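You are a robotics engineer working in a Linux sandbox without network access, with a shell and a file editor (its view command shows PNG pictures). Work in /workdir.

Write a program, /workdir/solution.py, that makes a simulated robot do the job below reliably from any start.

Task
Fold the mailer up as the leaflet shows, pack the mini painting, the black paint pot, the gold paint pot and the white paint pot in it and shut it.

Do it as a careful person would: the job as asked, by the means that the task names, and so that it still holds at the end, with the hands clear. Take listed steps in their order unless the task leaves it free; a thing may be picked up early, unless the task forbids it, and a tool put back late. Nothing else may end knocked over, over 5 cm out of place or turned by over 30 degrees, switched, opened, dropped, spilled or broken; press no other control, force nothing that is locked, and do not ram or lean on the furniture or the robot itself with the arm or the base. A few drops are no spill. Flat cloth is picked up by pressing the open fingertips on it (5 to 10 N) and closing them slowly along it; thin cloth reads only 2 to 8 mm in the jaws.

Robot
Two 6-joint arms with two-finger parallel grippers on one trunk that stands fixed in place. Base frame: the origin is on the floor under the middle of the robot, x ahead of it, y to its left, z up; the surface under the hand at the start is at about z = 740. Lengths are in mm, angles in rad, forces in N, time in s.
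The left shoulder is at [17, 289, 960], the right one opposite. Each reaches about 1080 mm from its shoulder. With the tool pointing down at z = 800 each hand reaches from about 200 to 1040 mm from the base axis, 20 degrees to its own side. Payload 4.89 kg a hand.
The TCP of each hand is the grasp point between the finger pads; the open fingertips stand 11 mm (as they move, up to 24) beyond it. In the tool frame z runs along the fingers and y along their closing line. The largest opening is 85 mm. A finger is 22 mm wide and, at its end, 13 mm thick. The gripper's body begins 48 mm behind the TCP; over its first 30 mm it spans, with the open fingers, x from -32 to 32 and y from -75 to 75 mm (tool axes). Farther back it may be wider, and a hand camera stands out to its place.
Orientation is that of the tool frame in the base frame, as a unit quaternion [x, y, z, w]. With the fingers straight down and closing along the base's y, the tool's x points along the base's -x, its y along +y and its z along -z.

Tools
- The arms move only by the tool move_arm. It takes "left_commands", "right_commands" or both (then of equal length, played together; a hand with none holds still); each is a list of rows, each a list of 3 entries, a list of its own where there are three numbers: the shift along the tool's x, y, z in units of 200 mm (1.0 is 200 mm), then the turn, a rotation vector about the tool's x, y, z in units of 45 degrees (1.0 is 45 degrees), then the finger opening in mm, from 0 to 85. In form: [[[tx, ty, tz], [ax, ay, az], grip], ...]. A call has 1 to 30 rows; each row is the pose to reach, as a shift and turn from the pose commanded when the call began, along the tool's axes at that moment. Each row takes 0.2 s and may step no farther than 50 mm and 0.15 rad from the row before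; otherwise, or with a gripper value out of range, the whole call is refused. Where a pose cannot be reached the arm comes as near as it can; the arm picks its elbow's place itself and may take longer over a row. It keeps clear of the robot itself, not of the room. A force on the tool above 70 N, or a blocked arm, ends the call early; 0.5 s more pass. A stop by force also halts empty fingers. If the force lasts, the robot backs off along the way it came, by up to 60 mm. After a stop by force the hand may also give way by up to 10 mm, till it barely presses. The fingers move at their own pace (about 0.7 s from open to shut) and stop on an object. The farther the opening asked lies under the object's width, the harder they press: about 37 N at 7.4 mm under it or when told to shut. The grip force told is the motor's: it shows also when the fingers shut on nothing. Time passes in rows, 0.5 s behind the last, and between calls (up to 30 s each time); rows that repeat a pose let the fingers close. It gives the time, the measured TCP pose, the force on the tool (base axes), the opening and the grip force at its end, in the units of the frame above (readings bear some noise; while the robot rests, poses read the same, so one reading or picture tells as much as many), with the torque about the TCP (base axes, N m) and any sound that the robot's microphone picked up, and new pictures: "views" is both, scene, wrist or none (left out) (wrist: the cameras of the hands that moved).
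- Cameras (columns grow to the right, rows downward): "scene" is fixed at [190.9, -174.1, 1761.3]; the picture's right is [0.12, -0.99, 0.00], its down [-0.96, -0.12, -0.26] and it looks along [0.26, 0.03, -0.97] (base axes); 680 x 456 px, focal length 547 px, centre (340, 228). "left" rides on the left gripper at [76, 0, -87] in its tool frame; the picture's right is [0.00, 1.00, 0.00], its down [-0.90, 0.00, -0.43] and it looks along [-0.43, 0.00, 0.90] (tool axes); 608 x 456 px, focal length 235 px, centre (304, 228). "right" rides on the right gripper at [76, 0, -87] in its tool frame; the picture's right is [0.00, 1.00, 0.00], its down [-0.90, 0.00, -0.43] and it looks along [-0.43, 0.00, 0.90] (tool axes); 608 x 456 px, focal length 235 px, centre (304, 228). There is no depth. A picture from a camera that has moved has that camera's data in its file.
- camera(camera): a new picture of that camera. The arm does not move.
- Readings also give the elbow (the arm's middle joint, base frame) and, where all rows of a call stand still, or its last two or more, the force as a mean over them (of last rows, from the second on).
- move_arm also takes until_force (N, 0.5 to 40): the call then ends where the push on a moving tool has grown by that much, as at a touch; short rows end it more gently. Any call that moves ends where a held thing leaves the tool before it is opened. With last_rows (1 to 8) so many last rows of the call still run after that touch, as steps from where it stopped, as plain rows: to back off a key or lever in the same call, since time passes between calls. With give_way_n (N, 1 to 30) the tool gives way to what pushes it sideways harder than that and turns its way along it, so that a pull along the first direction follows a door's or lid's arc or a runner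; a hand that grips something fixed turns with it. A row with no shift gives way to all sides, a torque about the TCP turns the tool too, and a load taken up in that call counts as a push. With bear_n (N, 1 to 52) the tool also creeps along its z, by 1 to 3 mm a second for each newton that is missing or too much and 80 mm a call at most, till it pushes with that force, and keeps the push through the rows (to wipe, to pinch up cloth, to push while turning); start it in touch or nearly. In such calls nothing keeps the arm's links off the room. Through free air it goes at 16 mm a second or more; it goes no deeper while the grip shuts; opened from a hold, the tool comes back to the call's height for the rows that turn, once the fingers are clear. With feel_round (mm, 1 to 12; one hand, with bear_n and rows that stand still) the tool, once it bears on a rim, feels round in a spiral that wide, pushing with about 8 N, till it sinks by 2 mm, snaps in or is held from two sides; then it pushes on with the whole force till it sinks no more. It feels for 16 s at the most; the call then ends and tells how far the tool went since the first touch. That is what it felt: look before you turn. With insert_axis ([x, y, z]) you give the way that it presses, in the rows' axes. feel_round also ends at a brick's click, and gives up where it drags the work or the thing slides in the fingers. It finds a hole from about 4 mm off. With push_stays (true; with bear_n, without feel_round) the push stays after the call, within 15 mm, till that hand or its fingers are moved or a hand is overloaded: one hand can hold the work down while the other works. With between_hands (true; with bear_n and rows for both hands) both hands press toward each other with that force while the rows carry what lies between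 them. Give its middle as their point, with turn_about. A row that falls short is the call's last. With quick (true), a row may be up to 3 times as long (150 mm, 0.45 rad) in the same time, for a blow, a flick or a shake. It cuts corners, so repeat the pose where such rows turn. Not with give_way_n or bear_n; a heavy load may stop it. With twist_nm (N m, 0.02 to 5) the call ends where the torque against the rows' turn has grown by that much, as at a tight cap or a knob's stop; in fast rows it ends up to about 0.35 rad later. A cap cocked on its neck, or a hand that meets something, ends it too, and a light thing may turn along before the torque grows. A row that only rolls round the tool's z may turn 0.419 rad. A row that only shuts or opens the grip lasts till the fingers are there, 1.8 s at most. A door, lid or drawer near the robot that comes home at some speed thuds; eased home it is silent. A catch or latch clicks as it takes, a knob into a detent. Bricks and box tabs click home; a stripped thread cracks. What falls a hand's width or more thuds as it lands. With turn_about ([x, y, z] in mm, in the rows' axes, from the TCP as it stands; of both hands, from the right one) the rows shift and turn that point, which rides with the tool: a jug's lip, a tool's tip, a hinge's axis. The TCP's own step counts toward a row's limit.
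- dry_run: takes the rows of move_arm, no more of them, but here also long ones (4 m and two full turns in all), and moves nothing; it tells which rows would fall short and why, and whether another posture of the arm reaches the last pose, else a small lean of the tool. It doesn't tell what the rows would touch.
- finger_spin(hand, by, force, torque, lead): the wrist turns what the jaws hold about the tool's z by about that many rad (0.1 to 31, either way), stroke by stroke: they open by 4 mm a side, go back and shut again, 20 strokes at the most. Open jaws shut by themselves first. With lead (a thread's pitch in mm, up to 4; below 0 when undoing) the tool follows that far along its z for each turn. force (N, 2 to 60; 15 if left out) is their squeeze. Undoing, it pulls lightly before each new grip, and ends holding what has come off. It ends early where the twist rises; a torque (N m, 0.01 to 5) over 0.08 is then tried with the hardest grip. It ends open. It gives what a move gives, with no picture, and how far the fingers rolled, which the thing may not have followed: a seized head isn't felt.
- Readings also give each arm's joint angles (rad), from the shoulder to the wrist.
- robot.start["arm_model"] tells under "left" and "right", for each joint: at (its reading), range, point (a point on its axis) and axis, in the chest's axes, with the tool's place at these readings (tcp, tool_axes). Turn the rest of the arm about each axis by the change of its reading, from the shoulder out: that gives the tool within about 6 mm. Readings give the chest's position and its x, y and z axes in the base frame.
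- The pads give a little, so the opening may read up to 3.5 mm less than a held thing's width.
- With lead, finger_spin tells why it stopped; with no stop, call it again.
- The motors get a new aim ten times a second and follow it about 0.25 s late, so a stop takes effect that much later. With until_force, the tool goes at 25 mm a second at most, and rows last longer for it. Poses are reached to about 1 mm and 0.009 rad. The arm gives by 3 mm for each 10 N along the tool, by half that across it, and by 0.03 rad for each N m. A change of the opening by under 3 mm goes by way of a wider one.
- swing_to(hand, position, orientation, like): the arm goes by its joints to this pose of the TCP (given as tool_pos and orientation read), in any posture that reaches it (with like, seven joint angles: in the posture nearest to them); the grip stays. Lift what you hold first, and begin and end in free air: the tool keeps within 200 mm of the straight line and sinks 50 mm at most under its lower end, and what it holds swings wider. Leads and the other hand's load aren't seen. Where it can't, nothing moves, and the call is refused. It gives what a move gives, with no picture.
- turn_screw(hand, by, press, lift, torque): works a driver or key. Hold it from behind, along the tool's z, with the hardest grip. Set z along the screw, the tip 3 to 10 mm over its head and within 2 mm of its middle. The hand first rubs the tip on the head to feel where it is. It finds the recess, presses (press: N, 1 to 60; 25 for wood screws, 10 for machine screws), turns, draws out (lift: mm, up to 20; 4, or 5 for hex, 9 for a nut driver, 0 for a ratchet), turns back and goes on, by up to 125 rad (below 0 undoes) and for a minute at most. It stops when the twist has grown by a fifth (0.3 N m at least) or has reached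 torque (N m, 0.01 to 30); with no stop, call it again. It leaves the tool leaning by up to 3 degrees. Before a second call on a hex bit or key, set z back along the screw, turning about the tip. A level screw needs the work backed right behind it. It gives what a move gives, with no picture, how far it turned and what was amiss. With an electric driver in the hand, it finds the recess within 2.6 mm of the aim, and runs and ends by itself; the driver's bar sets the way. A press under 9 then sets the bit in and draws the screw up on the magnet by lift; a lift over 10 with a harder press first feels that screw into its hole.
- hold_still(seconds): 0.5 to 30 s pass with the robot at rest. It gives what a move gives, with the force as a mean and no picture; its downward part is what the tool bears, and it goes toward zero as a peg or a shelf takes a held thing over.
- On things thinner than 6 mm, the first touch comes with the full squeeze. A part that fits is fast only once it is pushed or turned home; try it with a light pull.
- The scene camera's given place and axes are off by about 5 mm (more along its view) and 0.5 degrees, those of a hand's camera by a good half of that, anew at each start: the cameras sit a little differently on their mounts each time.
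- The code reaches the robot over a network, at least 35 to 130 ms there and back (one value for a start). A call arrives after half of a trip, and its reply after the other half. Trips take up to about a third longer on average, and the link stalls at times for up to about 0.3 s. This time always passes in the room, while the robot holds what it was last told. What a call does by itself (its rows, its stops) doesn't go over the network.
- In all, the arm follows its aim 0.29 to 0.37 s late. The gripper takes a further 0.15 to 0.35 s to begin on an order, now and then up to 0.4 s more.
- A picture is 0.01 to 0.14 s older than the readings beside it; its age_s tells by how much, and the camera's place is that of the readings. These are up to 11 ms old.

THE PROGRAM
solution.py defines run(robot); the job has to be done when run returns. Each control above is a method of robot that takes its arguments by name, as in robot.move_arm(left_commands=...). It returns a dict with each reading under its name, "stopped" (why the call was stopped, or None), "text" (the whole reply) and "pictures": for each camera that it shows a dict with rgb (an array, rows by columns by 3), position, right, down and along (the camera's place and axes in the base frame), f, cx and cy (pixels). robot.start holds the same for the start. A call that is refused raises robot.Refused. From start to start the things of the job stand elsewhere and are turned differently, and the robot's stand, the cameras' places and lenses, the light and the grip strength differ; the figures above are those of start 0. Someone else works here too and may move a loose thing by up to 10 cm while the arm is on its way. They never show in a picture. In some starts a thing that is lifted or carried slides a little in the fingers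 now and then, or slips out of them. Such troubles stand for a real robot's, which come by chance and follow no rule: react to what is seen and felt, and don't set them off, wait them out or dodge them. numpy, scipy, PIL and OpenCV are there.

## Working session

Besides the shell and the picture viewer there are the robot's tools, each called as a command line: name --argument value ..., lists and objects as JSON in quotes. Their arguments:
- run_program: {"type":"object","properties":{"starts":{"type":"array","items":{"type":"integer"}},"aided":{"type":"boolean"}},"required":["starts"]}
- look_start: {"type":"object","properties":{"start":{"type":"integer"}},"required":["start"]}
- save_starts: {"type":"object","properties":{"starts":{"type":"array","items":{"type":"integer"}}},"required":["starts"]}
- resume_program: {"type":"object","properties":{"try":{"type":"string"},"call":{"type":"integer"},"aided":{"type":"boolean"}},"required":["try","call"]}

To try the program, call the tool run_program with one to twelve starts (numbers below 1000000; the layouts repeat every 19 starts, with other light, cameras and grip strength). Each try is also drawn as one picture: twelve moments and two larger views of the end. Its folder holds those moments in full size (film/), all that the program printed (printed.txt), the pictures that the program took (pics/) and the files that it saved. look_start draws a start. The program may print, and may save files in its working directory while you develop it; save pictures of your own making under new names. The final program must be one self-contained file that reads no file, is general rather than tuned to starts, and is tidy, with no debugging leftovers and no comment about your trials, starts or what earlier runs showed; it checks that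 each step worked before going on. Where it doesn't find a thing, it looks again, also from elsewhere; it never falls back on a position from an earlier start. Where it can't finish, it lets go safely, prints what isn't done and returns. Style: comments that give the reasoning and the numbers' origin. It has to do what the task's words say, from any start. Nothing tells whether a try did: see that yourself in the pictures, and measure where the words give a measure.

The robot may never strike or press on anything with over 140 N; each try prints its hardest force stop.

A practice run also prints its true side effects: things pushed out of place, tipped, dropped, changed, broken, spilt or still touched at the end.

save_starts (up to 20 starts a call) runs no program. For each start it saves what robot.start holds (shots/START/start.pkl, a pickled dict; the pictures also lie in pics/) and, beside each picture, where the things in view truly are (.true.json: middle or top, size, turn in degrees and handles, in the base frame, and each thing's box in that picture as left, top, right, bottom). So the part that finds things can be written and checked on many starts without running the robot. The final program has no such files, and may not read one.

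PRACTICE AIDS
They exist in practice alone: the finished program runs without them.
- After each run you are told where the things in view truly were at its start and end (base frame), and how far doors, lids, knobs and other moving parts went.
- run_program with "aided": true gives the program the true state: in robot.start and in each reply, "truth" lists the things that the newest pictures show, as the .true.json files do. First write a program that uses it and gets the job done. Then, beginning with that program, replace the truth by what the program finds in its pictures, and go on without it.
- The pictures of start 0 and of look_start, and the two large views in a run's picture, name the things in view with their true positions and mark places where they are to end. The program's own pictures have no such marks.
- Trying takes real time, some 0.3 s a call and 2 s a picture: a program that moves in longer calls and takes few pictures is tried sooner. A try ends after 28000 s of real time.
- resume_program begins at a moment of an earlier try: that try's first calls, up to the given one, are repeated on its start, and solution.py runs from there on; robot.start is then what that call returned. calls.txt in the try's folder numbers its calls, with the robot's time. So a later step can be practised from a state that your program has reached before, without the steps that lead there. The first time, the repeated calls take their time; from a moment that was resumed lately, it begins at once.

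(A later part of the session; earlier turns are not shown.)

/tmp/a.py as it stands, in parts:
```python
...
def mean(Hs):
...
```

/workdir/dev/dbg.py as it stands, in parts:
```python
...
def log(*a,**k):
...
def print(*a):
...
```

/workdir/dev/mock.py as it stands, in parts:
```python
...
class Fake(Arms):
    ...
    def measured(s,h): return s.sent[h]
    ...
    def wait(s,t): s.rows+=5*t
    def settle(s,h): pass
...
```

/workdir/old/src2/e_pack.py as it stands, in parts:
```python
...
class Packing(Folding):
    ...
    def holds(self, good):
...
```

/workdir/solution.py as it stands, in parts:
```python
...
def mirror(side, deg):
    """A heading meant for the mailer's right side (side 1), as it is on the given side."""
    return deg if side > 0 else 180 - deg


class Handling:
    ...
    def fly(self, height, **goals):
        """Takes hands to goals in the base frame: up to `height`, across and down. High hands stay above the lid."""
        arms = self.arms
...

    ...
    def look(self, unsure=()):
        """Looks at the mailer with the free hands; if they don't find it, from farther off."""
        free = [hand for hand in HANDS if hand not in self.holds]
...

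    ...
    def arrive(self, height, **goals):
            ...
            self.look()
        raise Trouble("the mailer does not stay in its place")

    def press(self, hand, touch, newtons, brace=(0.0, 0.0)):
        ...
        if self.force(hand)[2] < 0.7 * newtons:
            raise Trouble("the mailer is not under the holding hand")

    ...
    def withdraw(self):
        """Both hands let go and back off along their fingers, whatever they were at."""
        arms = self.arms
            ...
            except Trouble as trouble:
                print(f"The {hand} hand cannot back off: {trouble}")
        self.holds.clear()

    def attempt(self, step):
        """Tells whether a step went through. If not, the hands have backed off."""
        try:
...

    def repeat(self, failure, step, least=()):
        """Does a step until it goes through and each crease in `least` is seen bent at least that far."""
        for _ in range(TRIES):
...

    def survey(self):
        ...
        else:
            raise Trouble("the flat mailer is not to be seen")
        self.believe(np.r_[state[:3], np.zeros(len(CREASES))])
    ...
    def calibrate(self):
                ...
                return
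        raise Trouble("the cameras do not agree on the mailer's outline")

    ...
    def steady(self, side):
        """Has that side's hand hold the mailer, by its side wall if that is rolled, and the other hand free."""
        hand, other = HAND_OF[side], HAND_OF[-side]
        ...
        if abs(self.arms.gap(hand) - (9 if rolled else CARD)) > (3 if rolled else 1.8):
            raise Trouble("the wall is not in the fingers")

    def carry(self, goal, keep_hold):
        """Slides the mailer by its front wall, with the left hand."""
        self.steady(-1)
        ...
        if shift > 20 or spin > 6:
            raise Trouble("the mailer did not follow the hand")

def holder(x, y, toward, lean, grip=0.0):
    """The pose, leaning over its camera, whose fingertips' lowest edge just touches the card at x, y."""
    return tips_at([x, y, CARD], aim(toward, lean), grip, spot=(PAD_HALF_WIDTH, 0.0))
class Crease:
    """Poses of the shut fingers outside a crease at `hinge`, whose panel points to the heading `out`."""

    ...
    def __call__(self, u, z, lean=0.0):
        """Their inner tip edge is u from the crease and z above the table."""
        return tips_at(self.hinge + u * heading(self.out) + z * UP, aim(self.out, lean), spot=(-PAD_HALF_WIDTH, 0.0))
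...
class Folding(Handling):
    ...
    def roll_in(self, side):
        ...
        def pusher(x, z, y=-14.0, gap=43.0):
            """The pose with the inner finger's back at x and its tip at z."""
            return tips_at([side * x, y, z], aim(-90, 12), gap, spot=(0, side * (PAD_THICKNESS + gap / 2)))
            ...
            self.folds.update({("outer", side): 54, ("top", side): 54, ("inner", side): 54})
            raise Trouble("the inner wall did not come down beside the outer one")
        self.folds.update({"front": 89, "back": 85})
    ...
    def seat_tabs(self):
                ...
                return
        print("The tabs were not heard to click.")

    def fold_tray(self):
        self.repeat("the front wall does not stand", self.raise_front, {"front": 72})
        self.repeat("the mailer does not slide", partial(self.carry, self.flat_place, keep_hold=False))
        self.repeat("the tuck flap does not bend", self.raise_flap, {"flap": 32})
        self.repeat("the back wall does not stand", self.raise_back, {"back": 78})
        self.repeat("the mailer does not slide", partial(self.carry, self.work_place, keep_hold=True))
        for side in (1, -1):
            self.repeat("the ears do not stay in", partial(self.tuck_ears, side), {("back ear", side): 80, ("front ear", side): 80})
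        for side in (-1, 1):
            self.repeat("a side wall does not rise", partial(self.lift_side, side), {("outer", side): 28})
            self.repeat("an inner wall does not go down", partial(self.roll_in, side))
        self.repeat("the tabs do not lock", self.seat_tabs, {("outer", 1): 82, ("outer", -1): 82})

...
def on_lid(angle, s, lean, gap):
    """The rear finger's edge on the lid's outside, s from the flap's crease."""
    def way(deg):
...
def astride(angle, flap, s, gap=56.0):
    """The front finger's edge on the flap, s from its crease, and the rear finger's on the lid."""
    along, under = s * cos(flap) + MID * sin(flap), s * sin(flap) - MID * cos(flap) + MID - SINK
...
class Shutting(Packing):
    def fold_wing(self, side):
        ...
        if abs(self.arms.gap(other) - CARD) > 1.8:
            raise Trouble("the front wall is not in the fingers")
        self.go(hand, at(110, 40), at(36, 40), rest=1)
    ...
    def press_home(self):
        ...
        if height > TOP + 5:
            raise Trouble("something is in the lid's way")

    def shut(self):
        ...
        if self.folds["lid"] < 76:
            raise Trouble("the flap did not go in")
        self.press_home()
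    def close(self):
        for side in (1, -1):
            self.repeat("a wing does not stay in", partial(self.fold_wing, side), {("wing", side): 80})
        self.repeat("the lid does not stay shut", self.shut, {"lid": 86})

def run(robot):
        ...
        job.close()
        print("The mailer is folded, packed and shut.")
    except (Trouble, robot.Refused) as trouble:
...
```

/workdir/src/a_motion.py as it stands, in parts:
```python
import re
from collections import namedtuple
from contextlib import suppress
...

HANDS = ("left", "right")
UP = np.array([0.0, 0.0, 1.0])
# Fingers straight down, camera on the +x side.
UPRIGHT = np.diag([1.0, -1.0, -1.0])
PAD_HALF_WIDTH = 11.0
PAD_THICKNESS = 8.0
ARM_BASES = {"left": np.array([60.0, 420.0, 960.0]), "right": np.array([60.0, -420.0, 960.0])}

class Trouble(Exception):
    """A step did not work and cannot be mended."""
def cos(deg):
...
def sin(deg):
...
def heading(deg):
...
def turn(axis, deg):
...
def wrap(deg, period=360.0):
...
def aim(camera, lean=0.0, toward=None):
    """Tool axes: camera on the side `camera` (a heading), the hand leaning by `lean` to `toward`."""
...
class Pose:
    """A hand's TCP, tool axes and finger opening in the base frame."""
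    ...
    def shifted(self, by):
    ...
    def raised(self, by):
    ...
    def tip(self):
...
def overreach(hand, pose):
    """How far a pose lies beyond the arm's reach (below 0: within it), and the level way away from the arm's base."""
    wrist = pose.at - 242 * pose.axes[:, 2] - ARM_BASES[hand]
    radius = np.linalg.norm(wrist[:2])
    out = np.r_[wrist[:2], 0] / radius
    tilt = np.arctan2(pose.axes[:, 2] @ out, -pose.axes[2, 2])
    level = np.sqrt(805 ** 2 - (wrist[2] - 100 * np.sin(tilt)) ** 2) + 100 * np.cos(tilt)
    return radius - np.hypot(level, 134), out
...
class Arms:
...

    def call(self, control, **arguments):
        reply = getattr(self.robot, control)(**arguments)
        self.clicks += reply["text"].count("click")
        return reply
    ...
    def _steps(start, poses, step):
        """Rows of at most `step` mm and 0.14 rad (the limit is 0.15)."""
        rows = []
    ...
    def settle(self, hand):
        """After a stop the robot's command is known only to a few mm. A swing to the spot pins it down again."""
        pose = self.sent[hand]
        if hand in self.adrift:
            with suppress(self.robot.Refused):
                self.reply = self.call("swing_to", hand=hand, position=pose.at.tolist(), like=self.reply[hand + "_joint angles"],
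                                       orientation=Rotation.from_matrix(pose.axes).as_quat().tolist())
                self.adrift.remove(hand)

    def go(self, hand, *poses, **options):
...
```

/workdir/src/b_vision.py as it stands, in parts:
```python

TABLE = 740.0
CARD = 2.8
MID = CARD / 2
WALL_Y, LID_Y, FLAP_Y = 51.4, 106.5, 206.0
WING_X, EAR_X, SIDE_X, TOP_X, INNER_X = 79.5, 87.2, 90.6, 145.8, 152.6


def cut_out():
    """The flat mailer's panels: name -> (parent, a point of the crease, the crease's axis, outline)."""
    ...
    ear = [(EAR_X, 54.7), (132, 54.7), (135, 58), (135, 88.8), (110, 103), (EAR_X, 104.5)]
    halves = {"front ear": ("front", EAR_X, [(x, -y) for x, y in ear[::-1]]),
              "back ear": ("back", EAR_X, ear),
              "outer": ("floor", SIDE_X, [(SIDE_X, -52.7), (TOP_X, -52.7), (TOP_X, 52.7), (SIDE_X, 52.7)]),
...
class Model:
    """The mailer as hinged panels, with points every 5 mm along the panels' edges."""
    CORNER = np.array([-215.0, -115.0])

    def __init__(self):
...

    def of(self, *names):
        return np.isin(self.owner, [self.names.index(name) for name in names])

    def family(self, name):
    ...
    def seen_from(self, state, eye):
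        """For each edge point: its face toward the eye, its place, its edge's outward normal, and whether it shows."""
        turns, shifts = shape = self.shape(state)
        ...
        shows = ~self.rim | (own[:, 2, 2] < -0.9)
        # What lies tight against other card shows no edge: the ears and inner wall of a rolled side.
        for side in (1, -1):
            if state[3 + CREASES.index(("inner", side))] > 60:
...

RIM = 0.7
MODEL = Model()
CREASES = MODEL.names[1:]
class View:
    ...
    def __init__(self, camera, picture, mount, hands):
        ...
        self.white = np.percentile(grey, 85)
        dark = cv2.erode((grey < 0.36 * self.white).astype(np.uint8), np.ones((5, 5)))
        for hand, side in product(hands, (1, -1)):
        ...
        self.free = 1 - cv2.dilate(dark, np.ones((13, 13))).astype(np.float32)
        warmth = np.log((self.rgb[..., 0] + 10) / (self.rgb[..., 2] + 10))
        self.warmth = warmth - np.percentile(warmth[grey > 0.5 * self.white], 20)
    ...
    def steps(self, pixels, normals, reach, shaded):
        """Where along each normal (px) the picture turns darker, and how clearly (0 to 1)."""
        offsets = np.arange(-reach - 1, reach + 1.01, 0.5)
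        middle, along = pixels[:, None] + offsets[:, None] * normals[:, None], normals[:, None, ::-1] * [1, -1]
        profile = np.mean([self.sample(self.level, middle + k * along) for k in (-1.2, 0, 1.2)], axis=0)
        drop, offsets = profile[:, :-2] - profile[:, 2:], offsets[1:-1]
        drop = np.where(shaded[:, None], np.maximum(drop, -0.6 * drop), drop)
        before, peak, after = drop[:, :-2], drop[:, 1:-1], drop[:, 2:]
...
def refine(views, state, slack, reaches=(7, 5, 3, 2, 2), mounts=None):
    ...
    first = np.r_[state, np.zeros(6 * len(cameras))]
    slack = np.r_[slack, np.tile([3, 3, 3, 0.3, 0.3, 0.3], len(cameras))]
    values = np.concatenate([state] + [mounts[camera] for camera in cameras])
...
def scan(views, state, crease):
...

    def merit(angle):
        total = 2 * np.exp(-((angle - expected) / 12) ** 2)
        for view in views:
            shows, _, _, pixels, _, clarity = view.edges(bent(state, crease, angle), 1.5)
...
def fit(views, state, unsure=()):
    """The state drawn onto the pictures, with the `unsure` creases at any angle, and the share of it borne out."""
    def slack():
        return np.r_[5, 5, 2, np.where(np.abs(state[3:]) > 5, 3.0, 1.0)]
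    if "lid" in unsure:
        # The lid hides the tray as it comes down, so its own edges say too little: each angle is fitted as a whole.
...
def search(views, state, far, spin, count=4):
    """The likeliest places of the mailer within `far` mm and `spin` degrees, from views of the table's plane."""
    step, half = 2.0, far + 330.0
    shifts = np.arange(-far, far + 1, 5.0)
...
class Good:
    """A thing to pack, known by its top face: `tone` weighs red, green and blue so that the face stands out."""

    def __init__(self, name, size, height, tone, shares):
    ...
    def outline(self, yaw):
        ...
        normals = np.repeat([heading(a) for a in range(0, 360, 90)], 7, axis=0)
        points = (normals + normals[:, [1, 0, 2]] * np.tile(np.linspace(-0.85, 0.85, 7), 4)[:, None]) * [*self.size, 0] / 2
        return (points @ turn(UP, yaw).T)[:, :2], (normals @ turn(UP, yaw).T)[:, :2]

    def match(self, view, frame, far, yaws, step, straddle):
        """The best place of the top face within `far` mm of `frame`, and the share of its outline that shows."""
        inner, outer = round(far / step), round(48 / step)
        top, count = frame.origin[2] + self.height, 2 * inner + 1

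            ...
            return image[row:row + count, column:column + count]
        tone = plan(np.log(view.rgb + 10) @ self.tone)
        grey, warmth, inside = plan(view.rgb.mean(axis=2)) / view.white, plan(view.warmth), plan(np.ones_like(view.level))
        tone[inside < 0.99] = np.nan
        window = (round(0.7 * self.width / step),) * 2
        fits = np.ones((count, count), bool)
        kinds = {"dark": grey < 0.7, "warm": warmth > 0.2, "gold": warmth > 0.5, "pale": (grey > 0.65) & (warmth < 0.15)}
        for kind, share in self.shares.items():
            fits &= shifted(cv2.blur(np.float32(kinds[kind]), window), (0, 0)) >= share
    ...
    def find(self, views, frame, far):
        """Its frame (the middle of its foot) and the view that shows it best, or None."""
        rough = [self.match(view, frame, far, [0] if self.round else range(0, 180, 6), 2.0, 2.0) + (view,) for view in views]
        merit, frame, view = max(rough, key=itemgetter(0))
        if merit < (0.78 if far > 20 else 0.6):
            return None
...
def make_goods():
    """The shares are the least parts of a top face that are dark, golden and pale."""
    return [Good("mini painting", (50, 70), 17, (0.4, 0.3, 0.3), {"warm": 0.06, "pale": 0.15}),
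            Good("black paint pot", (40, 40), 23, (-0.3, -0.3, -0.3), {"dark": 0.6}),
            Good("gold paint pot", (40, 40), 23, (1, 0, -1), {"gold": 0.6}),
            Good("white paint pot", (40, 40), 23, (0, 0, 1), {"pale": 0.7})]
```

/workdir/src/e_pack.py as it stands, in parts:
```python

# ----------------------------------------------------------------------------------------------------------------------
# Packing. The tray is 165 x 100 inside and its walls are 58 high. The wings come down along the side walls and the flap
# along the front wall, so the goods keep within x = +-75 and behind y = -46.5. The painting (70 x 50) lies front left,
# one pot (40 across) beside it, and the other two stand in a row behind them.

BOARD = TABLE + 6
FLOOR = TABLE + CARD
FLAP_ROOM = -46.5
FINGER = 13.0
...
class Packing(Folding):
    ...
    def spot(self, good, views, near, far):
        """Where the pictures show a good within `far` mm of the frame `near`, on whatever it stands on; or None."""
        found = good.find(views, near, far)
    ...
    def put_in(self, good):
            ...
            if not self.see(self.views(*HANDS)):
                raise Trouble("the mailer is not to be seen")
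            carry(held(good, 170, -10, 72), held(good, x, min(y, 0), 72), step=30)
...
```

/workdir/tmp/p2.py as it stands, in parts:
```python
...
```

View /workdir/tmp/a.png

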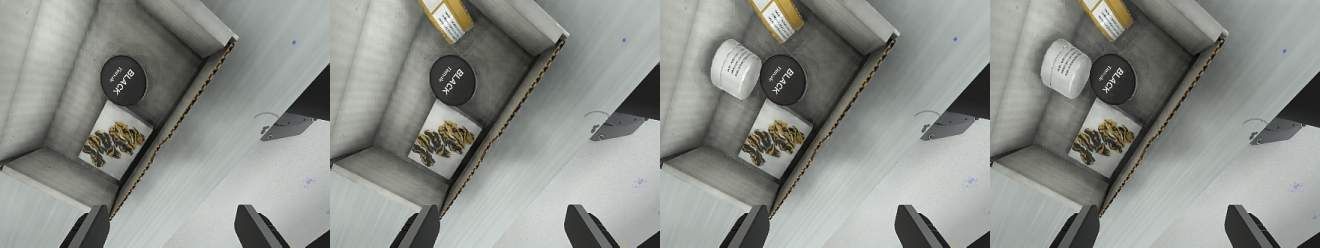

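```bash
cd /workdir && python3 - <<'E'
exec(open('/workdir/tmp/p2.py').read())
# ---------------- motion
sub(A,'import re\n','''"""Folds a mailer as its leaflet shows, packs a mini painting and three paint pots in it, and shuts it.

The leaflet's order: front and back walls up, their ears in, side walls up, inner walls rolled over until their tabs
lock, wings and tuck flap folded, lid shut. The goods go in once the tray is locked. One hand holds the mailer while the
other folds. After each step a model of the hinged card is fitted to the hand cameras' pictures, which tells where the
mailer is and whether the crease has stayed; a step that has not worked is done again.

Units are mm, degrees and N. The mailer's frame has its origin on the table under the middle of the floor, with x to the
mailer's right and y toward the lid. A heading is a level direction, in degrees from the x axis.
"""
import re
''')
sub(A,'''HANDS = ("left", "right")
''','''# ----------------------------------------------------------------------------------------------------------------------
# Poses and the arms

HANDS = ("left", "right")
''')
sub(A,'''PAD_HALF_WIDTH = 11.0
PAD_THICKNESS = 8.0
ARM_BASES''','''# A finger is 22 wide; its pad, which reaches farthest, is 8 thick.
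PAD_HALF_WIDTH = 11.0
PAD_THICKNESS = 8.0
# Where each arm's upright first axis meets the height of its second one, from the robot's arm model.
ARM_BASES''')
sub(A,'''    """How far a pose lies beyond the arm's reach (below 0: within it), and the level way away from the arm's base."""
''','''    """How far a pose lies beyond the arm's reach (below 0: within it), and the level way away from the arm's base.

    From the arm model: the wrist lies 242 behind the TCP, with offsets of 100 and 134, and the two long links span
    817, of which 805 leaves the elbow a little bend.
    """
''')
sub(A,'''    def call(self, control, **arguments):
''','''    def call(self, control, **arguments):
        """Calls a control of the robot and counts the clicks that its microphone hears."""
''')
sub(A,'"""Rows of at most `step` mm and 0.14 rad (the limit is 0.15)."""','"""Rows of at most `step` mm and 0.13 rad (the limits are 50 and 0.15)."""')
sub(A,'''        pose = self.sent[hand]
        if hand in self.adrift:
            with suppress(self.robot.Refused):
                self.reply = self.call("swing_to", hand=hand, position=pose.at.tolist(), like=self.reply[hand + "_joint angles"],
                                       orientation=Rotation.from_matrix(pose.axes).as_quat().tolist())
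''','''        pose = self.sent[hand]
        if hand in self.adrift:
            with suppress(self.robot.Refused):
                self.reply = self.call("swing_to", hand=hand, position=pose.at.tolist(),
                                       orientation=Rotation.from_matrix(pose.axes).as_quat().tolist(),
                                       like=self.reply[hand + "_joint angles"])
''')
# ---------------- vision
sub(B,'''TABLE = 740.0
CARD = 2.8
MID = CARD / 2
WALL_Y''','''# ----------------------------------------------------------------------------------------------------------------------
# Seeing. The mailer's sizes are measured on pictures of the flat sheet, the card's thickness in the fingers.

TABLE = 740.0
CARD = 2.8
MID = CARD / 2
# The creases of the flat sheet, from the middle of the floor.
WALL_Y''')
sub(B,'''WING_X, EAR_X, SIDE_X, TOP_X, INNER_X = 79.5, 87.2, 90.6, 145.8, 152.6
''','''WING_X, EAR_X, SIDE_X, TOP_X, INNER_X = 79.5, 87.2, 90.6, 145.8, 152.6
# A folded crease is round, so its rim shows half way from the crease's line to the card's outside.
RIM = MID / 2
''')
sub(B,'RIM = 0.7\n','')
sub(B,'''    CORNER = np.array([-215.0, -115.0])
''','''    # The chart is a map of the flat sheet, 1 mm to a cell, that tells which panel lies where.
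    CORNER = np.array([-215.0, -115.0])
''')
sub(B,'''    def of(self, *names):
''','''    def of(self, *names):
        """Which of the edge points belong to these panels."""
''')
sub(B,'''        """For each edge point: its face toward the eye, its place, its edge's outward normal, and whether it shows."""''','''        """For each edge point: its face to the eye, place and normal, if it shows, and if its panel stands up."""''')
sub(B,'''        # What lies tight against other card shows no edge: the ears and inner wall of a rolled side.
''','''        # What lies tight against other card shows no edge: the ears and inner wall of a rolled side, a tucked flap.
''')
sub(B,'''        dark = cv2.erode(''','''        # The grippers and arms are black, a third as bright as the table at most; lit fingers are masked by their pose.
        dark = cv2.erode(''')
sub(B,'''        warmth = np.log(''','''        # Red over blue, less the camera's colour cast, which the grey table gives.
        warmth = np.log(''')
sub(B,'''        """Where along each normal (px) the picture turns darker, and how clearly (0 to 1)."""
''','''        """Where along each normal (px) the picture turns darker, and how clearly (0 to 1).

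        The white card is brighter than what lies behind it, except for a `shaded` panel, where the other way counts
        a little too. A step of 1.2 % is the pictures' grain; one of 4 % is clear.
        """
''')
sub(B,'''    slack = np.r_[slack, np.tile(''','''    # A hand camera sits about 3 mm and 0.3 degrees off its given place.
    slack = np.r_[slack, np.tile(''')
sub(B,'''    def merit(angle):
        total = 2 *''','''    def merit(angle):
        # Each edge point counts for or against; a bonus of two points settles a tie in favour of what is expected.
        total = 2 *''')
sub(B,'''    def slack():
        return np.r_[5, 5, 2,''','''    def slack():
        # A crease that has been bent springs back by a few degrees more or less; one that has not lies flat.
        return np.r_[5, 5, 2,''')
sub(B,'''    """The likeliest places of the mailer within `far` mm and `spin` degrees, from views of the table's plane."""
''','''    """The likeliest places of the mailer within `far` mm and `spin` degrees.

    Each view is laid on the table's plane, with a map of its steps for every 30 degrees of their direction, and each
    edge point of the model votes with the map of its own direction. The grid (5 mm, 3 degrees) is what `refine` bridges.
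    """
''')
sub(B,'''    """A thing to pack, known by its top face: `tone` weighs red, green and blue so that the face stands out."""
''','''    """A thing to pack, known by its top face.

    `tone` weighs red, green and blue so that the face stands out from what is round it. `shares` are the least parts
    of the face that are dark, warm, golden or pale; lettering and sheen take up the rest.
    """
''')
sub(B,'''        points = (normals + normals[:, [1, 0, 2]] * np.tile(np.linspace(-0.85, 0.85, 7), 4)[:, None]) * [*self.size, 0] / 2
''','''        along = np.tile(np.linspace(-0.85, 0.85, 7), 4)[:, None]
        points = (normals + normals[:, [1, 0, 2]] * along) * [*self.size, 0] / 2
''')
sub(B,'''        inner, outer = round(far / step), round(48 / step)
''','''        # 48 is the painting's half diagonal and the `straddle`, the distance to each side at which a step is taken.
        inner, outer = round(far / step), round(48 / step)
''')
sub(B,'''        tone = plan(np.log(view.rgb + 10) @ self.tone)
        grey, warmth, inside = plan(view.rgb.mean(axis=2)) / view.white, plan(view.warmth), plan(np.ones_like(view.level))
        tone[inside < 0.99] = np.nan
''','''        tone = np.where(plan(np.ones_like(view.level)) > 0.99, plan(np.log(view.rgb + 10) @ self.tone), np.nan)
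        grey, warmth = plan(view.rgb.mean(axis=2)) / view.white, plan(view.warmth)
''')
sub(B,'''        kinds = {"dark": grey < 0.7, "warm": warmth > 0.2, "gold": warmth > 0.5, "pale": (grey > 0.65) & (warmth < 0.15)}
''','''        kinds = {"dark": grey < 0.7, "pale": (grey > 0.65) & (warmth < 0.15),
                 "warm": warmth > 0.2, "golden": warmth > 0.5}
''')
sub(B,'{"gold": 0.6}','{"golden": 0.6}')
sub(B,'''        rough = [self.match(view, frame, far, [0] if self.round else range(0, 180, 6), 2.0, 2.0) + (view,) for view in views]
        merit, frame, view = max(rough, key=itemgetter(0))
''','''        yaws = [0] if self.round else range(0, 180, 6)
        rough = [(*self.match(view, frame, far, yaws, 2.0, 2.0), view) for view in views]
        merit, frame, view = max(rough, key=itemgetter(0))
        # A corner of the tray or of the board can stand for three quarters of an outline. Where the place is all but
        # known there is no such chance, and less will do.
''')
sub(B,'''    """The shares are the least parts of a top face that are dark, golden and pale."""
''','''    """The goods in the order of packing: the painting needs the empty tray for the fingers at its ends."""
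''')
E
cat > src/c_handling.py <<'E'


# ----------------------------------------------------------------------------------------------------------------------
# Looking at the mailer, holding it and sliding it. Poses are in the mailer's frame unless a name says otherwise.

# The lengths of a wall, of the tuck flap and of a whole side panel, and the height of the tray.
WALL_H, FLAP_LEN, SIDE_LEN, TOP = 55.5, 48.0, 114.6, 58.0
# Heights for the fingertips: above the standing lid and its flap (205), and above the leaflet (265).
CLEAR, HIGH = 221.0, 290.0
HAND_OF = {1: "right", -1: "left"}
SIDE_OF = {"right": 1, "left": -1}
CAMERAS = (*HANDS, "scene")
TRIES = 3
# The share of its edges that shows the mailer to be found. Between the two, a search may yet find a better place.
FOUND, SURE = 0.55, 0.72


def mirror(side, deg):
    """A heading meant for the mailer's right side (side 1), as it is on the given side."""
    return deg if side > 0 else 180 - deg


class Handling:
    def __init__(self, robot):
        self.robot, self.arms = robot, Arms(robot)
        self.mounts = {camera: np.zeros(6) for camera in CAMERAS}
        self.box = self.edge = self.flat_place = self.work_place = None
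        self.folds = dict.fromkeys(CREASES, 0.0)
        self.holds = set()

    def move(self, ways, **options):
        return self.arms.move({hand: [*map(self.box.place, poses)] for hand, poses in ways.items()}, **options)

    def go(self, hand, *poses, **options):
        return self.move({hand: poses}, **options)

    def pose_of(self, hand):
        return self.box.view(self.arms.sent[hand])

    def force(self, hand):
        return self.arms.force(hand) @ self.box.axes

    @property
    def headroom(self):
        return CLEAR if self.folds["back"] > 20 else 100.0

    def fly(self, height, **goals):
        """Takes hands to goals in the base frame: up to `height`, across and down. High hands stay above the lid."""
        arms, ways = self.arms, {}
        for hand, goal in goals.items():
            level = max(TABLE + height, min(TABLE + self.headroom, arms.sent[hand].tip[2]))
            ways[hand] = arms.over(hand, goal, level)
        arms.move(ways, rest=2, strict=False)
        for hand, goal in goals.items():
            if goal.tip[2] > TABLE + 90:
                arms.settle(hand)

    def bring(self, height, **goals):
        self.fly(height, **{hand: self.box.place(goal) for hand, goal in goals.items()})

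    def views(self, *cameras):
        hands = [self.arms.measured(hand) for hand in HANDS]
        return [View(camera, self.arms.call("camera", camera=camera)["pictures"][camera], self.mounts[camera], hands)
                for camera in cameras]

    @property
    def state(self):
        return np.r_[self.box.origin[:2], self.box.yaw, [self.folds[crease] for crease in CREASES]]

    def believe(self, state):
        self.box = Frame([*state[:2], TABLE], wrap(state[2]))
        self.folds = dict(zip(CREASES, state[3:]))

    def see(self, views, unsure=(), far=130):
        """Finds the mailer where it should be, or else within `far` mm and 45 degrees: it may have been moved."""
        state, share = fit(views, self.state, unsure)
        if share < SURE:
            fits = [fit(views, place, unsure) for place in search(views, self.state, far, 45)]
            state, share = max([(state, share)] + fits, key=itemgetter(1))
        if share > FOUND:
            self.believe(state)
        return share > FOUND

    def lookout(self, hand, aside=140.0, back=40.0):
        """A pose in the base frame from which the hand's camera sees the mailer past its own fingers."""
        side = SIDE_OF[hand]
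        return tips_at(self.box.origin + [-back, -side * aside, CLEAR], aim(180 + side * 50), 85)

    def look(self, unsure=()):
        """Looks at the mailer with the free hands; if they don't find it, from farther off."""
        free = [hand for hand in HANDS if hand not in self.holds]
        for aside, back, far in ((140, 40, 130), (210, 70, 250)):
            self.fly(self.headroom, **{hand: self.lookout(hand, aside, back) for hand in free})
            if self.see(self.views(*HANDS), unsure, far):
                return
        raise Trouble("the mailer is not to be seen")

    def in_place(self):
        """A glance from wherever the hands are: is the mailer still there? A shift within its error is ignored."""
        state, share = fit(self.views(*HANDS), self.state)
        shift, spin = self.box.offset(Frame([*state[:2], TABLE], state[2]))
        if share > FOUND and (shift > 3.5 or spin > 1.5):
            self.believe(state)
        return share > FOUND and shift < 8

    def arrive(self, height, **goals):
        """Brings hands over their goals and, if the mailer has not been moved meanwhile, down to them."""
        for _ in range(TRIES):
            self.bring(height, **{hand: goal.raised(max(0.0, height - goal.tip[2])) for hand, goal in goals.items()})
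            if self.in_place():
                self.move({hand: [goal] for hand, goal in goals.items()}, rest=1)
                return
            self.look()
        raise Trouble("the mailer does not stay in its place")

    def press(self, hand, touch, newtons, brace=(0.0, 0.0)):
        """Presses on the card and leans `brace` (N) against the other hand's push to come.

        The arm gives by 3 mm for each 10 N along the tool, and somewhat more when it is stretched out.
        """
        arms, wanted = self.arms, newtons * UP - [*brace, 0.0]
        self.go(hand, touch.raised(-newtons / 3.4), step=8, rest=2)
        for _ in range(4):
            force = self.force(hand)
            if np.abs(force - wanted).max() < 3.5:
                return
            sunk = max(1.0, arms.measured(hand).at[2] - arms.sent[hand].at[2])
            stiffness = np.array([3.0, 3.0, np.clip(force[2] / sunk, 2.0, 3.5)])
            self.go(hand, self.pose_of(hand).shifted(np.clip((force - wanted) / stiffness, -9, 9)), step=8, rest=2)
        if self.force(hand)[2] < 0.7 * newtons:
            raise Trouble("the mailer is not under the holding hand")

    def let_go(self, hand):
        arms = self.arms
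        self.holds.discard(hand)
        arms.grip(hand, 30)
        arms.go(hand, arms.sent[hand].shifted(-60 * arms.sent[hand].axes[:, 2]), step=25)

    def withdraw(self):
        """Both hands let go and back off along their fingers, whatever they were at."""
        arms = self.arms
        for hand in HANDS:
            pose = arms.sent[hand]
            try:
                if pose.grip < arms.gap(hand) - 1.5 or hand in self.holds:
                    arms.grip(hand, min(85, max(30, arms.gap(hand) + 8)))
                if pose.tip[2] < TABLE + CLEAR - 10:
                    arms.go(hand, within_reach(hand, arms.sent[hand].shifted(20 * UP - 60 * pose.axes[:, 2])), step=20)
            except (Trouble, self.robot.Refused) as trouble:
                print(f"The {hand} hand cannot back off: {trouble}")
        self.holds.clear()

    def attempt(self, step):
        """Tells whether a step went through. If not, the hands have backed off."""
        try:
            step()
            return True
        except Trouble as trouble:
            print(f"Setback: {trouble}.")
            self.withdraw()
            return False

    def repeat(self, failure, step, least=()):
        """Does a step until it goes through and each crease in `least` is seen bent at least that far."""
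        for _ in range(TRIES):
            if self.attempt(step) and not least:
                return
            self.look(least)
            if least and all(self.folds[crease] >= angle for crease, angle in least.items()):
                return
        raise Trouble(failure)

    def survey(self):
        """Searches the table before the robot for the flat mailer, and finds the table's edge."""
        flat = np.zeros(len(CREASES))
        for x in (520, 670):
            self.fly(HIGH, left=Pose([x, 340, TABLE + 300], aim(110), 85),
                     right=Pose([x, -240, TABLE + 300], aim(250), 85))
            views = self.views(*CAMERAS)
            # The scene camera's place is too rough for the fit. Turned half round, the sheet fits in part too,
            # so it is the number of edge points borne out that decides.
            fits = [fit(views[:2], place) for place in search(views, np.r_[620, 180, 0, flat], 300, 180)]
            state, share = max(fits, key=lambda found: agreement(views[:2], found[0])[1])
            if share > FOUND:
                self.believe(np.r_[state[:3], flat])
                self.choose_places(table_edge(views, self.box))
                return
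        raise Trouble("the flat mailer is not to be seen")

    def choose_places(self, edge):
        """Where the mailer is worked on: on the table, within the right arm's reach, and clear of the goods.

        The back wall is raised with the lid to the left, where the arm has room behind it. For the rest the lid is
        away from the robot, so that each hand has one side. The mailer's half width sets the distance from the edge.
        """
        def place(x, y, reach, yaw):
            base = ARM_BASES["right"]
            return Frame([x, min(y, base[1] + np.sqrt(reach ** 2 - (x - base[0]) ** 2)), TABLE], yaw)
        self.edge = edge
        self.flat_place = place(max(550.0, edge + 165), 280, 896, 0)
        self.work_place = place(max(500.0, edge + 100), 335, 910, -90)

    def calibrate(self):
        """Corrects the hand cameras' places: seen with the hands turned three ways, the sheet must lie in one place."""
        for _ in range(TRIES):
            views = []
            for headings in ((90, 120), (240, 270), (130, 230)):
                self.fly(CLEAR, **{hand: Pose(self.lookout(hand, 150).at, aim(camera), 85)
                                   for hand, camera in zip(HANDS, headings)})
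                views += self.views(*HANDS)
            if not self.see(views[-2:]):
                self.look()
                continue
            mounts, slack = {hand: np.zeros(6) for hand in HANDS}, np.r_[20, 20, 10, np.full(len(CREASES), 0.3)]
            state = refine(views, self.state, slack, (7, 5, 4, 3, 2, 2, 2), mounts)
            if all(found > SURE * shown for shown, found in (agreement([view], state) for view in views)):
                self.mounts.update(mounts)
                self.believe(state)
                return
        raise Trouble("the cameras do not agree on the mailer's outline")

    def route(self, goal):
        """The mailer's frames on its way to `goal`. It sweeps 260 as it turns, so it first moves off to the left."""
        start, spin = self.box, wrap(goal.yaw - self.box.yaw)
        if abs(spin) < 25:
            return [Frame(goal.origin, start.yaw + spin)]
        far = self.flat_place.origin[0]
        room = [np.clip(start.origin[0], far - 80, far - 40), max(start.origin[1], 320.0), TABLE]
        turns = np.linspace(0, spin, 2 + int(abs(spin) / 15))
        return [Frame(room, start.yaw + part) for part in turns] + [Frame(goal.origin, start.yaw + spin)]

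    def on_front(self, side, angle, grip=0.0):
        """The pose that grips the front wall toward one end, with the wall at `angle`; it leans from a raised lid."""
        axes = turn([1, 0, 0], 90 - angle) @ aim(mirror(side, 0), 15 if self.folds["back"] > 20 else 0)
        return tips_at([side * 55, -WALL_Y - 22 * cos(angle), MID + 22 * sin(angle)], axes, grip, gap=CARD)

    @staticmethod
    def on_side(side, grip=0.0):
        """The pose that grips a rolled side wall, which is three layers of card."""
        return tips_at([side * EAR_X, -3, 12], aim(-90, 12), grip, gap=9)

    def steady(self, side):
        """Has that side's hand hold the mailer, by its side wall if that is rolled, and the other hand free."""
        hand, other = HAND_OF[side], HAND_OF[-side]
        if other in self.holds:
            self.let_go(other)
            self.look()
        if hand in self.holds:
            return
        self.fly(CLEAR, **{other: self.lookout(other, 240)})
        rolled = self.folds["inner", side] > 60
        grasp = self.on_side(side, 32) if rolled else self.on_front(side, self.folds["front"], 36)
        above = grasp.shifted((-65 if rolled else -50) * grasp.axes[:, 2])
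        # The hand comes in from the side, under the flap's overhang.
        self.arrive(100, **{hand: above.shifted([side * 55, -20, 28])})
        self.go(hand, above, rest=1)
        self.go(hand, grasp, step=20, rest=1)
        self.arms.grip(hand, 0)
        self.holds.add(hand)
        if abs(self.arms.gap(hand) - (9 if rolled else CARD)) > (3 if rolled else 1.8):
            raise Trouble("the wall is not in the fingers")

    def carry(self, goal, keep_hold):
        """Slides the mailer by its front wall, with the left hand."""
        self.steady(-1)
        self.fly(CLEAR, right=self.lookout("right", 330))
        hold, way = self.pose_of("left"), self.route(goal)
        try:
            self.arms.go("left", *[frame.place(hold) for frame in way], step=30, rest=2, carrying=True)
        finally:
            # However far the hand got, the mailer has gone along.
            hand = self.arms.sent["left"]
            axes = hand.axes @ hold.axes.T
            self.box = Frame([*(hand.at - axes @ hold.at)[:2], TABLE], np.degrees(np.arctan2(axes[1, 0], axes[0, 0])))
        if not keep_hold:
            self.let_go("left")
        self.look()
        shift, spin = self.box.offset(goal)
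        if shift > 20 or spin > 6:
            raise Trouble("the mailer did not follow the hand")
E
cat > src/d_fold.py <<'E'


# ----------------------------------------------------------------------------------------------------------------------
# Folding the tray. Folded card springs back: a crease keeps about 0.6 of its bend, and a little more the longer it is
# held. So a wall that is to stand alone is bent to 150 degrees, and an ear to 170, and held for some seconds.

def holder(x, y, toward, lean, grip=0.0):
    """The pose, leaning over its camera, whose fingertips' lowest edge just touches the card at x, y."""
    return tips_at([x, y, CARD], aim(toward, lean), grip, spot=(PAD_HALF_WIDTH, 0.0))


class Crease:
    """Poses of the shut fingers outside a crease at `hinge`, whose panel points to the heading `out`."""

    def __init__(self, hinge, out):
        self.hinge, self.out = np.array([*hinge, 0.0]), out

    def __call__(self, u, z, lean=0.0):
        """Their inner tip edge is u from the crease and z above the table."""
        point = self.hinge + u * heading(self.out) + z * UP
        return tips_at(point, aim(self.out, lean), spot=(-PAD_HALF_WIDTH, 0.0))

    def behind(self, angle, r, lean=0.0):
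        """That edge is on the panel's outside, r from the crease, with the panel at `angle`."""
        return self(r * cos(angle) + MID * sin(angle), MID + r * sin(angle) - MID * cos(angle), lean)

    def rising(self, length, lean=0.0):
        """The poses that push a panel upright by its free edge, which rides 11 above their tips."""
        return [self((length - 4) * cos(a) + MID * sin(a), max(3.0, length * sin(a) - 11),
                     lean * np.clip((a - 20) / 45, 0, 1)) for a in range(14, 87, 6)]


class Folding(Handling):
    def lift_edge(self, hand, at, length, push=17.0):
        """Lifts a panel that lies flat: no finger gets under it, but pressed against its cut edge one carries it up.

        The push has to be firm for friction to beat the crease, and under half the holding hand's pressure, or the
        sheet slides. The arm gives by about 1 mm for 2 N. Bent to 43 degrees, the panel stays up by 20.
        """
        r = u = length - push / 2.0
        self.go(hand, at(length + 8, -MID), step=8, rest=1)
        for _ in range(4):
            self.go(hand, at(u, -MID), step=5, rest=2)
            force = self.force(hand) @ heading(at.out)
            if abs(force - push) < push / 5:
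                break
            u = np.clip(u - np.clip((push - force) / 2.2, -4, 4), r - 7, r + 7)
        shift = u - r
        arc = [at(shift + r * cos(a), (r + 2) * sin(a)) for a in (3, 6, 10, 14, 19, 24, 30, 36, 43)]
        self.go(hand, *arc, step=length / 7)
        self.go(hand, at(shift + length * 0.98, length * 0.35), at(shift + length + 3, max(3.0, length * 0.25 - 11)),
                step=15)

    def raise_front(self):
        """The front wall comes first, where the mailer lies: it is the handle by which the mailer is moved."""
        touch, at = holder(-30, 26, np.clip(90 - self.box.yaw, 90, 180), 33), Crease((28, -WALL_Y), -90)
        self.arrive(100, left=touch.raised(15), right=at(WALL_H + 8, 15))
        self.press("left", touch, 40, (0, -7))
        if self.folds["front"] < 12:
            self.lift_edge("right", at, WALL_H)
        # A far wall is reached with the hand leaning back.
        lean = next((a for a in (0, 8, 16) if overreach("right", self.box.place(at.behind(151, 42, a)))[0] < 0), 24)
        bend = [at.behind(a, 42, lean) for a in np.linspace(90, 151, 8)]
        self.go("right", *at.rising(WALL_H, lean), *bend, step=9, rest=3)
        self.arms.wait(8)
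        back = [at.behind(a, 42, lean) for a in (135, 118, 100)]
        self.go("right", *back, at(22, 45, lean), at(25, 90, lean), step=20)
        self.go("left", touch.raised(20), touch.shifted(20 * UP - 110 * touch.axes[:, 2]))
        self.folds["front"] = 83

    def raise_flap(self):
        """Bends the flap half way, as a handle: the back wall has no free edge but that beyond the lid and the flap."""
        touch, at = holder(0, 135, -90, 33, 85), Crease((0, FLAP_Y), 90)
        self.arrive(100, right=touch.raised(15), left=at(FLAP_LEN + 8, 15))
        self.press("right", touch, 38, (0, 7))
        if self.folds["flap"] < 12:
            self.lift_edge("left", at, FLAP_LEN)
        self.go("left", *at.rising(FLAP_LEN), at.behind(90, 35), at.behind(100, 35), step=9, rest=2)
        self.go("left", at(56, 35), step=25)
        self.go("right", touch.raised(20), touch.shifted(20 * UP - 90 * touch.axes[:, 2]))
        self.folds["flap"] = 48

    def raise_back(self):
        """Lifts the lid by the flap, gets under it, and slides down to the back wall so that only its crease is bent.

        The holding hand is on a side panel, out of the way of the lid as it swings over the floor.
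        """
        touch, at, reach = holder(-143, -15, 190, 24), Crease((-55, WALL_Y), 90), FLAP_Y - WALL_Y
        self.arrive(100, right=touch.raised(15), left=at(reach + 50, 18, 15))
        self.press("right", touch, 30)

        def on_flap(a):
            return at((reach + 2) * cos(a) - 17 * sin(a), MID + (reach + 2) * sin(a) + 17 * cos(a), 15)

        def behind(a):
            return at.behind(a, np.interp(a, [75, 115], [135, 44]), np.interp(a, [100, 140], [33, 10]))
        if self.folds["back"] < 15:
            self.go("left", on_flap(0), step=10, rest=2)
            self.go("left", *[on_flap(a) for a in range(5, 61, 5)], step=15, rest=2)
            self.go("left", *[on_flap(a) for a in (50, 40, 30)], at(reach + 15, 85, 25), at(reach + 10, 25, 33),
                    step=30)
        under = [at(reach * cos(a) - 10, MID + reach * sin(a) - 17, 33) for a in range(15, 61, 9)]
        self.go("left", *under, behind(67), behind(75), step=25, rest=2)
        self.go("left", *[behind(a) for a in np.linspace(81, 155, 11)], step=18, rest=3)
        self.arms.wait(8)
        self.go("left", *[at.behind(a, 44, lean) for a, lean in ((135, 15), (120, 22), (105, 28))],
                at(25, 45, 33), at(100, 80, 20), step=25)
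        self.go("right", touch.shifted([-10, 0, 30]), touch.shifted([-20, -100, 100]))
        # Laid over onto the side panels, the back ears get bent backward a little.
        self.folds.update({"back": 87, "lid": 3, ("back ear", 1): -8, ("back ear", -1): -8})

    def tuck_ear(self, side, end):
        """Sweeps an ear (`end`: 1 back, -1 front) round its upright crease with the side of the shut fingers.

        The hand leans away from the lid and its wing, and from the hand that holds the front wall.
        """
        hand = HAND_OF[side]

        def at(angle, off=0.0):
            along, out = heading(mirror(side, -end * angle)), heading(mirror(side, end * (90 - angle)))
            if end > 0:
                axes = aim(mirror(side, -np.clip(angle, 0, 90)), np.interp(angle, [40, 120], [35, 22]))
                radius, height = np.interp(angle, [40, 80], [41, 35]), 13
            else:
                cant, lean = np.interp(angle, [95, 155], [29, 5]), np.interp(angle, [95, 155], [3, 9])
                axes, radius, height = turn([0, side, 0], cant) @ aim(-90, lean), 35, 25
            half = PAD_HALF_WIDTH * abs(axes[:, 0] @ out) + PAD_THICKNESS * abs(axes[:, 1] @ out)
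            return tips_at([side * EAR_X, end * WALL_Y, height] + radius * along + (MID + half + off) * out, axes)
        self.bring(90, **{hand: at(-25, 8).shifted([side * 40, 0, 0])})
        self.go(hand, at(-25, 8), *[at(a) for a in range(-20, 171, 10)], step=15, rest=3)
        self.arms.wait(5)
        self.go(hand, *[at(a) for a in (150, 135, 120, 105, 90)], at(85, 12), step=20)

    def tuck_ears(self, side):
        self.steady(-side)
        for end, ear in ((1, ("back ear", side)), (-1, ("front ear", side))):
            if self.folds[ear] < 80:
                self.tuck_ear(side, end)
                self.folds[ear] = 98

    def square_back(self, side):
        """Pushes the lid, by its wing, a little past upright: a back wall that leans out would hold its ear high."""
        hand = HAND_OF[side]

        def at(x, y):
            return tips_at([side * x, y, 110], aim(mirror(side, 0), 8))
        self.bring(110, **{hand: at(190, 110)})
        self.go(hand, at(108, 110))
        self.go(hand, at(108, WALL_Y + PAD_THICKNESS - 2), step=12, rest=2)
        self.go(hand, at(108, 85), at(190, 85))
        self.folds["back"] = 88

    def lift_side(self, side):
        """The holding hand tips the mailer until the side panel's edge is 38 up; the other gets under and raises it."""
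        hand, other = HAND_OF[side], HAND_OF[-side]
        self.steady(-side)
        if self.folds["inner", -side] > 60:
            pivot = SIDE_X + MID
        else:
            pivot = SIDE_X + SIDE_LEN
            self.square_back(side)
        at, hold = Crease((side * SIDE_X, -20), mirror(side, 0)), self.pose_of(other)
        tilt = np.degrees(np.arcsin(38 / (pivot + SIDE_X + SIDE_LEN)))
        self.bring(90, **{hand: at(SIDE_LEN + 15, 15, 33)})
        self.go(other, hold.swung(np.array([-side * pivot, 0, 0]), [0, -side, 0], tilt), step=8, rest=1)
        self.go(hand, at(SIDE_LEN - 14, 15, 33), step=15, rest=1)
        under = [at(SIDE_LEN * cos(a) - 10, MID + SIDE_LEN * sin(a) - 17, 33) for a in range(19, 61, 7)]
        self.move({other: [hold], hand: under[:1]}, step=6)
        upright = [at.behind(a, 100, lean) for a, lean in ((66, 33), (78, 22), (90, 10))]
        self.go(hand, *under[1:], *upright, step=15, rest=3)
        self.go(hand, at.behind(70, 100, 20), at(SIDE_LEN, 85, 20))
        self.folds.update({("outer", side): 42, ("top", side): 1, ("inner", side): 1})

    def roll_in(self, side):
        """The inner finger pushes the side panel upright, over the ears and down; then both fingers pinch the wall."""
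        hand = HAND_OF[side]
        self.steady(-side)
        if self.folds["inner", -side] < 60:
            # The inner wall fits between the front and back walls only when they are upright.
            self.go(HAND_OF[-side], self.on_front(-side, 89))

        def pusher(x, z, y=-14.0, gap=43.0):
            """The pose with the inner finger's back at x and its tip at z."""
            return tips_at([side * x, y, z], aim(-90, 12), gap, spot=(0, side * (PAD_THICKNESS + gap / 2)))
        up = [pusher(SIDE_X + SIDE_LEN * cos(a) + MID, SIDE_LEN * sin(a) - 14) for a in range(34, 91, 8)]
        over = [pusher(EAR_X + 44 * cos(a) + 3 * sin(a), 57 + 44 * sin(a) - 2 * cos(a)) for a in range(100, 181, 10)]
        self.bring(140, **{hand: pusher(SIDE_X + SIDE_LEN + 5, 50)})
        self.go(hand, *up, step=18)
        self.go(hand, *over, step=12)
        self.go(hand, pusher(43, 38, -8), pusher(43, 19, -3), step=8, rest=1)
        # The outer finger stays on the outer wall while the inner one closes in.
        for gap, z in ((32, 16), (21, 16), (14, 14), (9, 12)):
            self.go(hand, pusher(SIDE_X + MID + 1 - gap - PAD_THICKNESS, z, -3, gap), rest=1)
        self.go(hand, self.on_side(side), rest=2)
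        self.holds.add(hand)
        if not 7 < self.arms.gap(hand) < 12:
            self.folds.update({(name, side): 54 for name in ("outer", "top", "inner")})
            raise Trouble("the inner wall did not come down beside the outer one")
        self.folds.update({"front": 89, "back": 85})
        self.folds.update({(name, side): 90 for name in ("front ear", "back ear", "outer", "top", "inner")})

    def seat_tabs(self):
        """Presses on both side walls, until each tab has been heard to click into its slot; else pinches them anew."""
        on = {HAND_OF[side]: tips_at([side * 86, -5, TOP], aim(-90, 8), spot=(PAD_HALF_WIDTH, 0.0)) for side in (1, -1)}
        for again in range(TRIES):
            for side in (1, -1) if again else ():
                self.steady(side)
            for hand in sorted(self.holds, reverse=True):
                self.let_go(hand)
            self.arrive(100, **{hand: pose.raised(12) for hand, pose in on.items()})
            # 8 mm of the arm's give is about 16 N.
            self.move({hand: [pose.raised(-8)] for hand, pose in on.items()}, step=6, rest=5)
            self.move({hand: [pose.raised(30)] for hand, pose in on.items()})
            if self.arms.clicks >= 2:
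                return
        print("The tabs were not heard to click.")

    def fold_tray(self):
        """The least angles lie about 10 degrees under those to which the creases spring back."""
        self.repeat("the front wall does not stand", self.raise_front, {"front": 72})
        self.repeat("the mailer does not slide", partial(self.carry, self.flat_place, keep_hold=False))
        self.repeat("the tuck flap does not bend", self.raise_flap, {"flap": 32})
        self.repeat("the back wall does not stand", self.raise_back, {"back": 78})
        self.repeat("the mailer does not slide", partial(self.carry, self.work_place, keep_hold=True))
        for side in (1, -1):
            self.repeat("the ears do not stay in", partial(self.tuck_ears, side),
                        {("back ear", side): 80, ("front ear", side): 80})
        for side in (-1, 1):
            self.repeat("a side wall does not rise", partial(self.lift_side, side), {("outer", side): 28})
            self.repeat("an inner wall does not go down", partial(self.roll_in, side))
        self.repeat("the tabs do not lock", self.seat_tabs, {("outer", 1): 82, ("outer", -1): 82})
E
cat > src/f_shut.py <<'E'


# ----------------------------------------------------------------------------------------------------------------------
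# Shutting. The lid's angle counts from upright (0) to shut (90).

LID_LEN = FLAP_Y - LID_Y
# The lid's crease rolls as it is folded, so the lid lies this much deeper than a sharp hinge would put it.
SINK = 3.5
HINGE_Z = MID + LID_Y - WALL_Y
# Beyond this angle the flap is behind the front wall and holds the lid down.
TUCKED = 76


def on_lid(angle, s, lean, gap):
    """The rear finger's edge on the lid's outside, s from the flap's crease."""
    def way(deg):
        return np.array([0.0, -sin(deg), cos(deg)])
    point = [-10.0, WALL_Y, HINGE_Z] + (LID_LEN - s) * way(angle) + (MID - SINK) * way(angle - 90)
    return tips_at(point, aim(180, lean, -90), gap, spot=(0.0, gap / 2))


def astride(angle, flap, s, gap=56.0):
    """The front finger's edge on the flap, s from its crease, and the rear finger's on the lid."""
    along, under = s * cos(flap) + MID * sin(flap), s * sin(flap) - MID * cos(flap) + MID - SINK
    slant = np.degrees(np.arcsin(under / gap))
    return on_lid(angle, gap * cos(slant) - along, angle + slant - 90, gap)


class Shutting(Packing):
    def fold_wing(self, side):
        """One finger draws the wing round to the lid's inside, and the other backs the lid for a pinch to 160."""
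        hand, other = HAND_OF[side], HAND_OF[-side]

        def at(x, y, gap=46.0):
            """The front finger's inner edge at x, y from the wing's crease, at the height where the wing is widest."""
            point = [side * (WING_X + x), WALL_Y + y, 112]
            return tips_at(point, aim(mirror(side, 0), 50), gap, spot=(0.0, side * gap / 2))
        # The other hand holds the front wall, above the goods, and comes in from the side, under the flap.
        grasp = tips_at([side * 10, -WALL_Y, 34], aim(mirror(-side, 0), 15), 26, gap=CARD)
        above = grasp.shifted(-40 * grasp.axes[:, 2])
        way_in = [above.shifted([-side * 190, -45, 20]), above.shifted([0, -25, 5]), above]
        self.arrive(110, **{other: way_in[0], hand: at(110, -40)})
        self.go(other, *way_in[1:], rest=1)
        self.go(other, grasp, step=20, rest=1)
        self.arms.grip(other, 0)
        if abs(self.arms.gap(other) - CARD) > 1.8:
            raise Trouble("the front wall is not in the fingers")
        self.go(hand, at(110, 40), at(36, 40), rest=1)
        self.go(hand, at(36, 18), at(38, 5), at(38, -8), at(34, -20), at(22, -27), at(10, -29), step=10)
        self.go(hand, at(-3, -33), at(-13, -31), step=8, rest=1)
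        self.go(hand, at(-22, -24, 34), at(-28, -17, 22), at(-30, -13, 18), step=6, rest=3)
        self.arms.wait(5)
        self.go(hand, at(-15, -31), at(0, -36), at(110, -40), step=25)
        self.arms.grip(other, 24)
        self.go(other, *way_in[::-1], step=30)
        self.folds.update({("wing", side): 92, "back": 90, "lid": -1, "flap": 42})

    def tuck_flap(self):
        """The left hand, astride the flap's crease, brings the lid down with the flap bent in behind the front wall.

        At 52 degrees the flap's edge is just above the wall, and bent to 118 it is well inside. From there the front
        finger slides up to the crease as the flap goes in. The right hand holds the tray down by its side wall.
        """
        touch = tips_at([SIDE_X + MID, -12, TOP + MID], aim(0, 25), 50, spot=(-3.0, 0.0))
        self.arrive(130, right=touch.shifted([60, 0, 20]))
        self.go("right", touch.raised(15), rest=1)
        self.press("right", touch, 25, (-4, 0))
        first, *sweep = [on_lid(a, 17, -20 - a / 10, 85) for a in np.linspace(min(44, self.folds["lid"] - 7), 52, 10)]
        self.bring(205, left=first.shifted([0, 6, 0]))
        self.go("left", *sweep, step=12, rest=1)
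        self.go("left", on_lid(52, 18, -24, 56), step=6, rest=2)
        for flap in (40, 55, 70, 85, 100, 110, 118):
            self.go("left", astride(52, flap, 38), step=6, rest=1)
        for angle, flap, s in ((58, 116, 36), (64, 113, 32), (70, 109, 26), (76, 104, 17), (82, 100, 8)):
            self.go("left", astride(angle, flap, s), step=5, rest=1)
        self.go("left", on_lid(84, 57, -3, 68), on_lid(85, 57, -8, 85), step=6, rest=2)
        self.go("left", on_lid(91, 57, -10, 85), step=4, rest=4)
        self.go("left", self.pose_of("left").raised(12), step=4)
        self.go("left", self.pose_of("left").raised(80), step=20)
        self.go("right", touch.raised(40))
        # The flap shows only if the lid has sprung up again, and then it has sprung back too.
        self.folds.update({"lid": 90, "back": 90, "flap": 60})

    def press_home(self):
        """Presses lightly on the lid near its front edge, and feels that it lies level with the walls."""
        touch = tips_at([0, -26, TOP], aim(180))
        self.arrive(100, left=touch.raised(22))
        self.go("left", touch.raised(-6), step=3, until_force=10)
        self.arms.wait(3)
        height = self.pose_of("left").tip[2]
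        self.go("left", self.pose_of("left").raised(12), step=4)
        if height > TOP + 5:
            raise Trouble("something is in the lid's way")

    def shut(self):
        if self.folds["lid"] < TUCKED:
            self.tuck_flap()
            self.look(["lid"])
        if self.folds["lid"] < TUCKED:
            raise Trouble("the flap did not go in")
        self.press_home()

    def close(self):
        for side in (1, -1):
            self.repeat("a wing does not stay in", partial(self.fold_wing, side), {("wing", side): 80})
        self.repeat("the lid does not stay shut", self.shut, {"lid": 86})


def run(robot):
    job = Shutting(robot)
    stages = [("find the mailer", job.survey), ("measure it", job.calibrate), ("fold its tray", job.fold_tray),
              ("pack the goods", job.pack_all), ("shut it", job.close)]
    for index, (_, stage) in enumerate(stages):
        try:
            stage()
        except (Trouble, robot.Refused) as trouble:
            job.withdraw()
            print(f"Not done: {', '.join(name for name, _ in stages[index:])} ({trouble}).")
            return
    print("The mailer is folded, packed and shut.")
E
awk 'length>120{print FILENAME": "FNR": "length}' src/*.py; python3 dev/mock.py 0 | cut -c1-200; python3 - <<'E'
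# same geometry as before the rewrite?
import subprocess
print(subprocess.run("cd /workdir; grep -n 'square_back' -r old/*/d_fold.py dev/*.py | head -5; python3 -m pyflakes --version",shell=True,capture_output=True,text=True))
E
```

```text
src/b_vision.py: 294: 121
0 [550. 280.] [500. 335.] 671s 
CompletedProcess(args="cd /workdir; grep -n 'square_back' -r old/*/d_fold.py dev/*.py | head -5; python3 -m pyflakes --version", returncode=1, stdout='old/src1/d_fold.py:179:    def square_back(self, side):\nold/src2/d_fold.py:130:    def square_back(self, side):\nold/src2/d_fold.py:195:        self.square_back(-1)\nold/src3/d_fold.py:110:    def square_back(self, side):\nold/src3/d_fold.py:128:            self.square_back(side)\n', stderr='
python3.13: No module named pyflakes\n')
```

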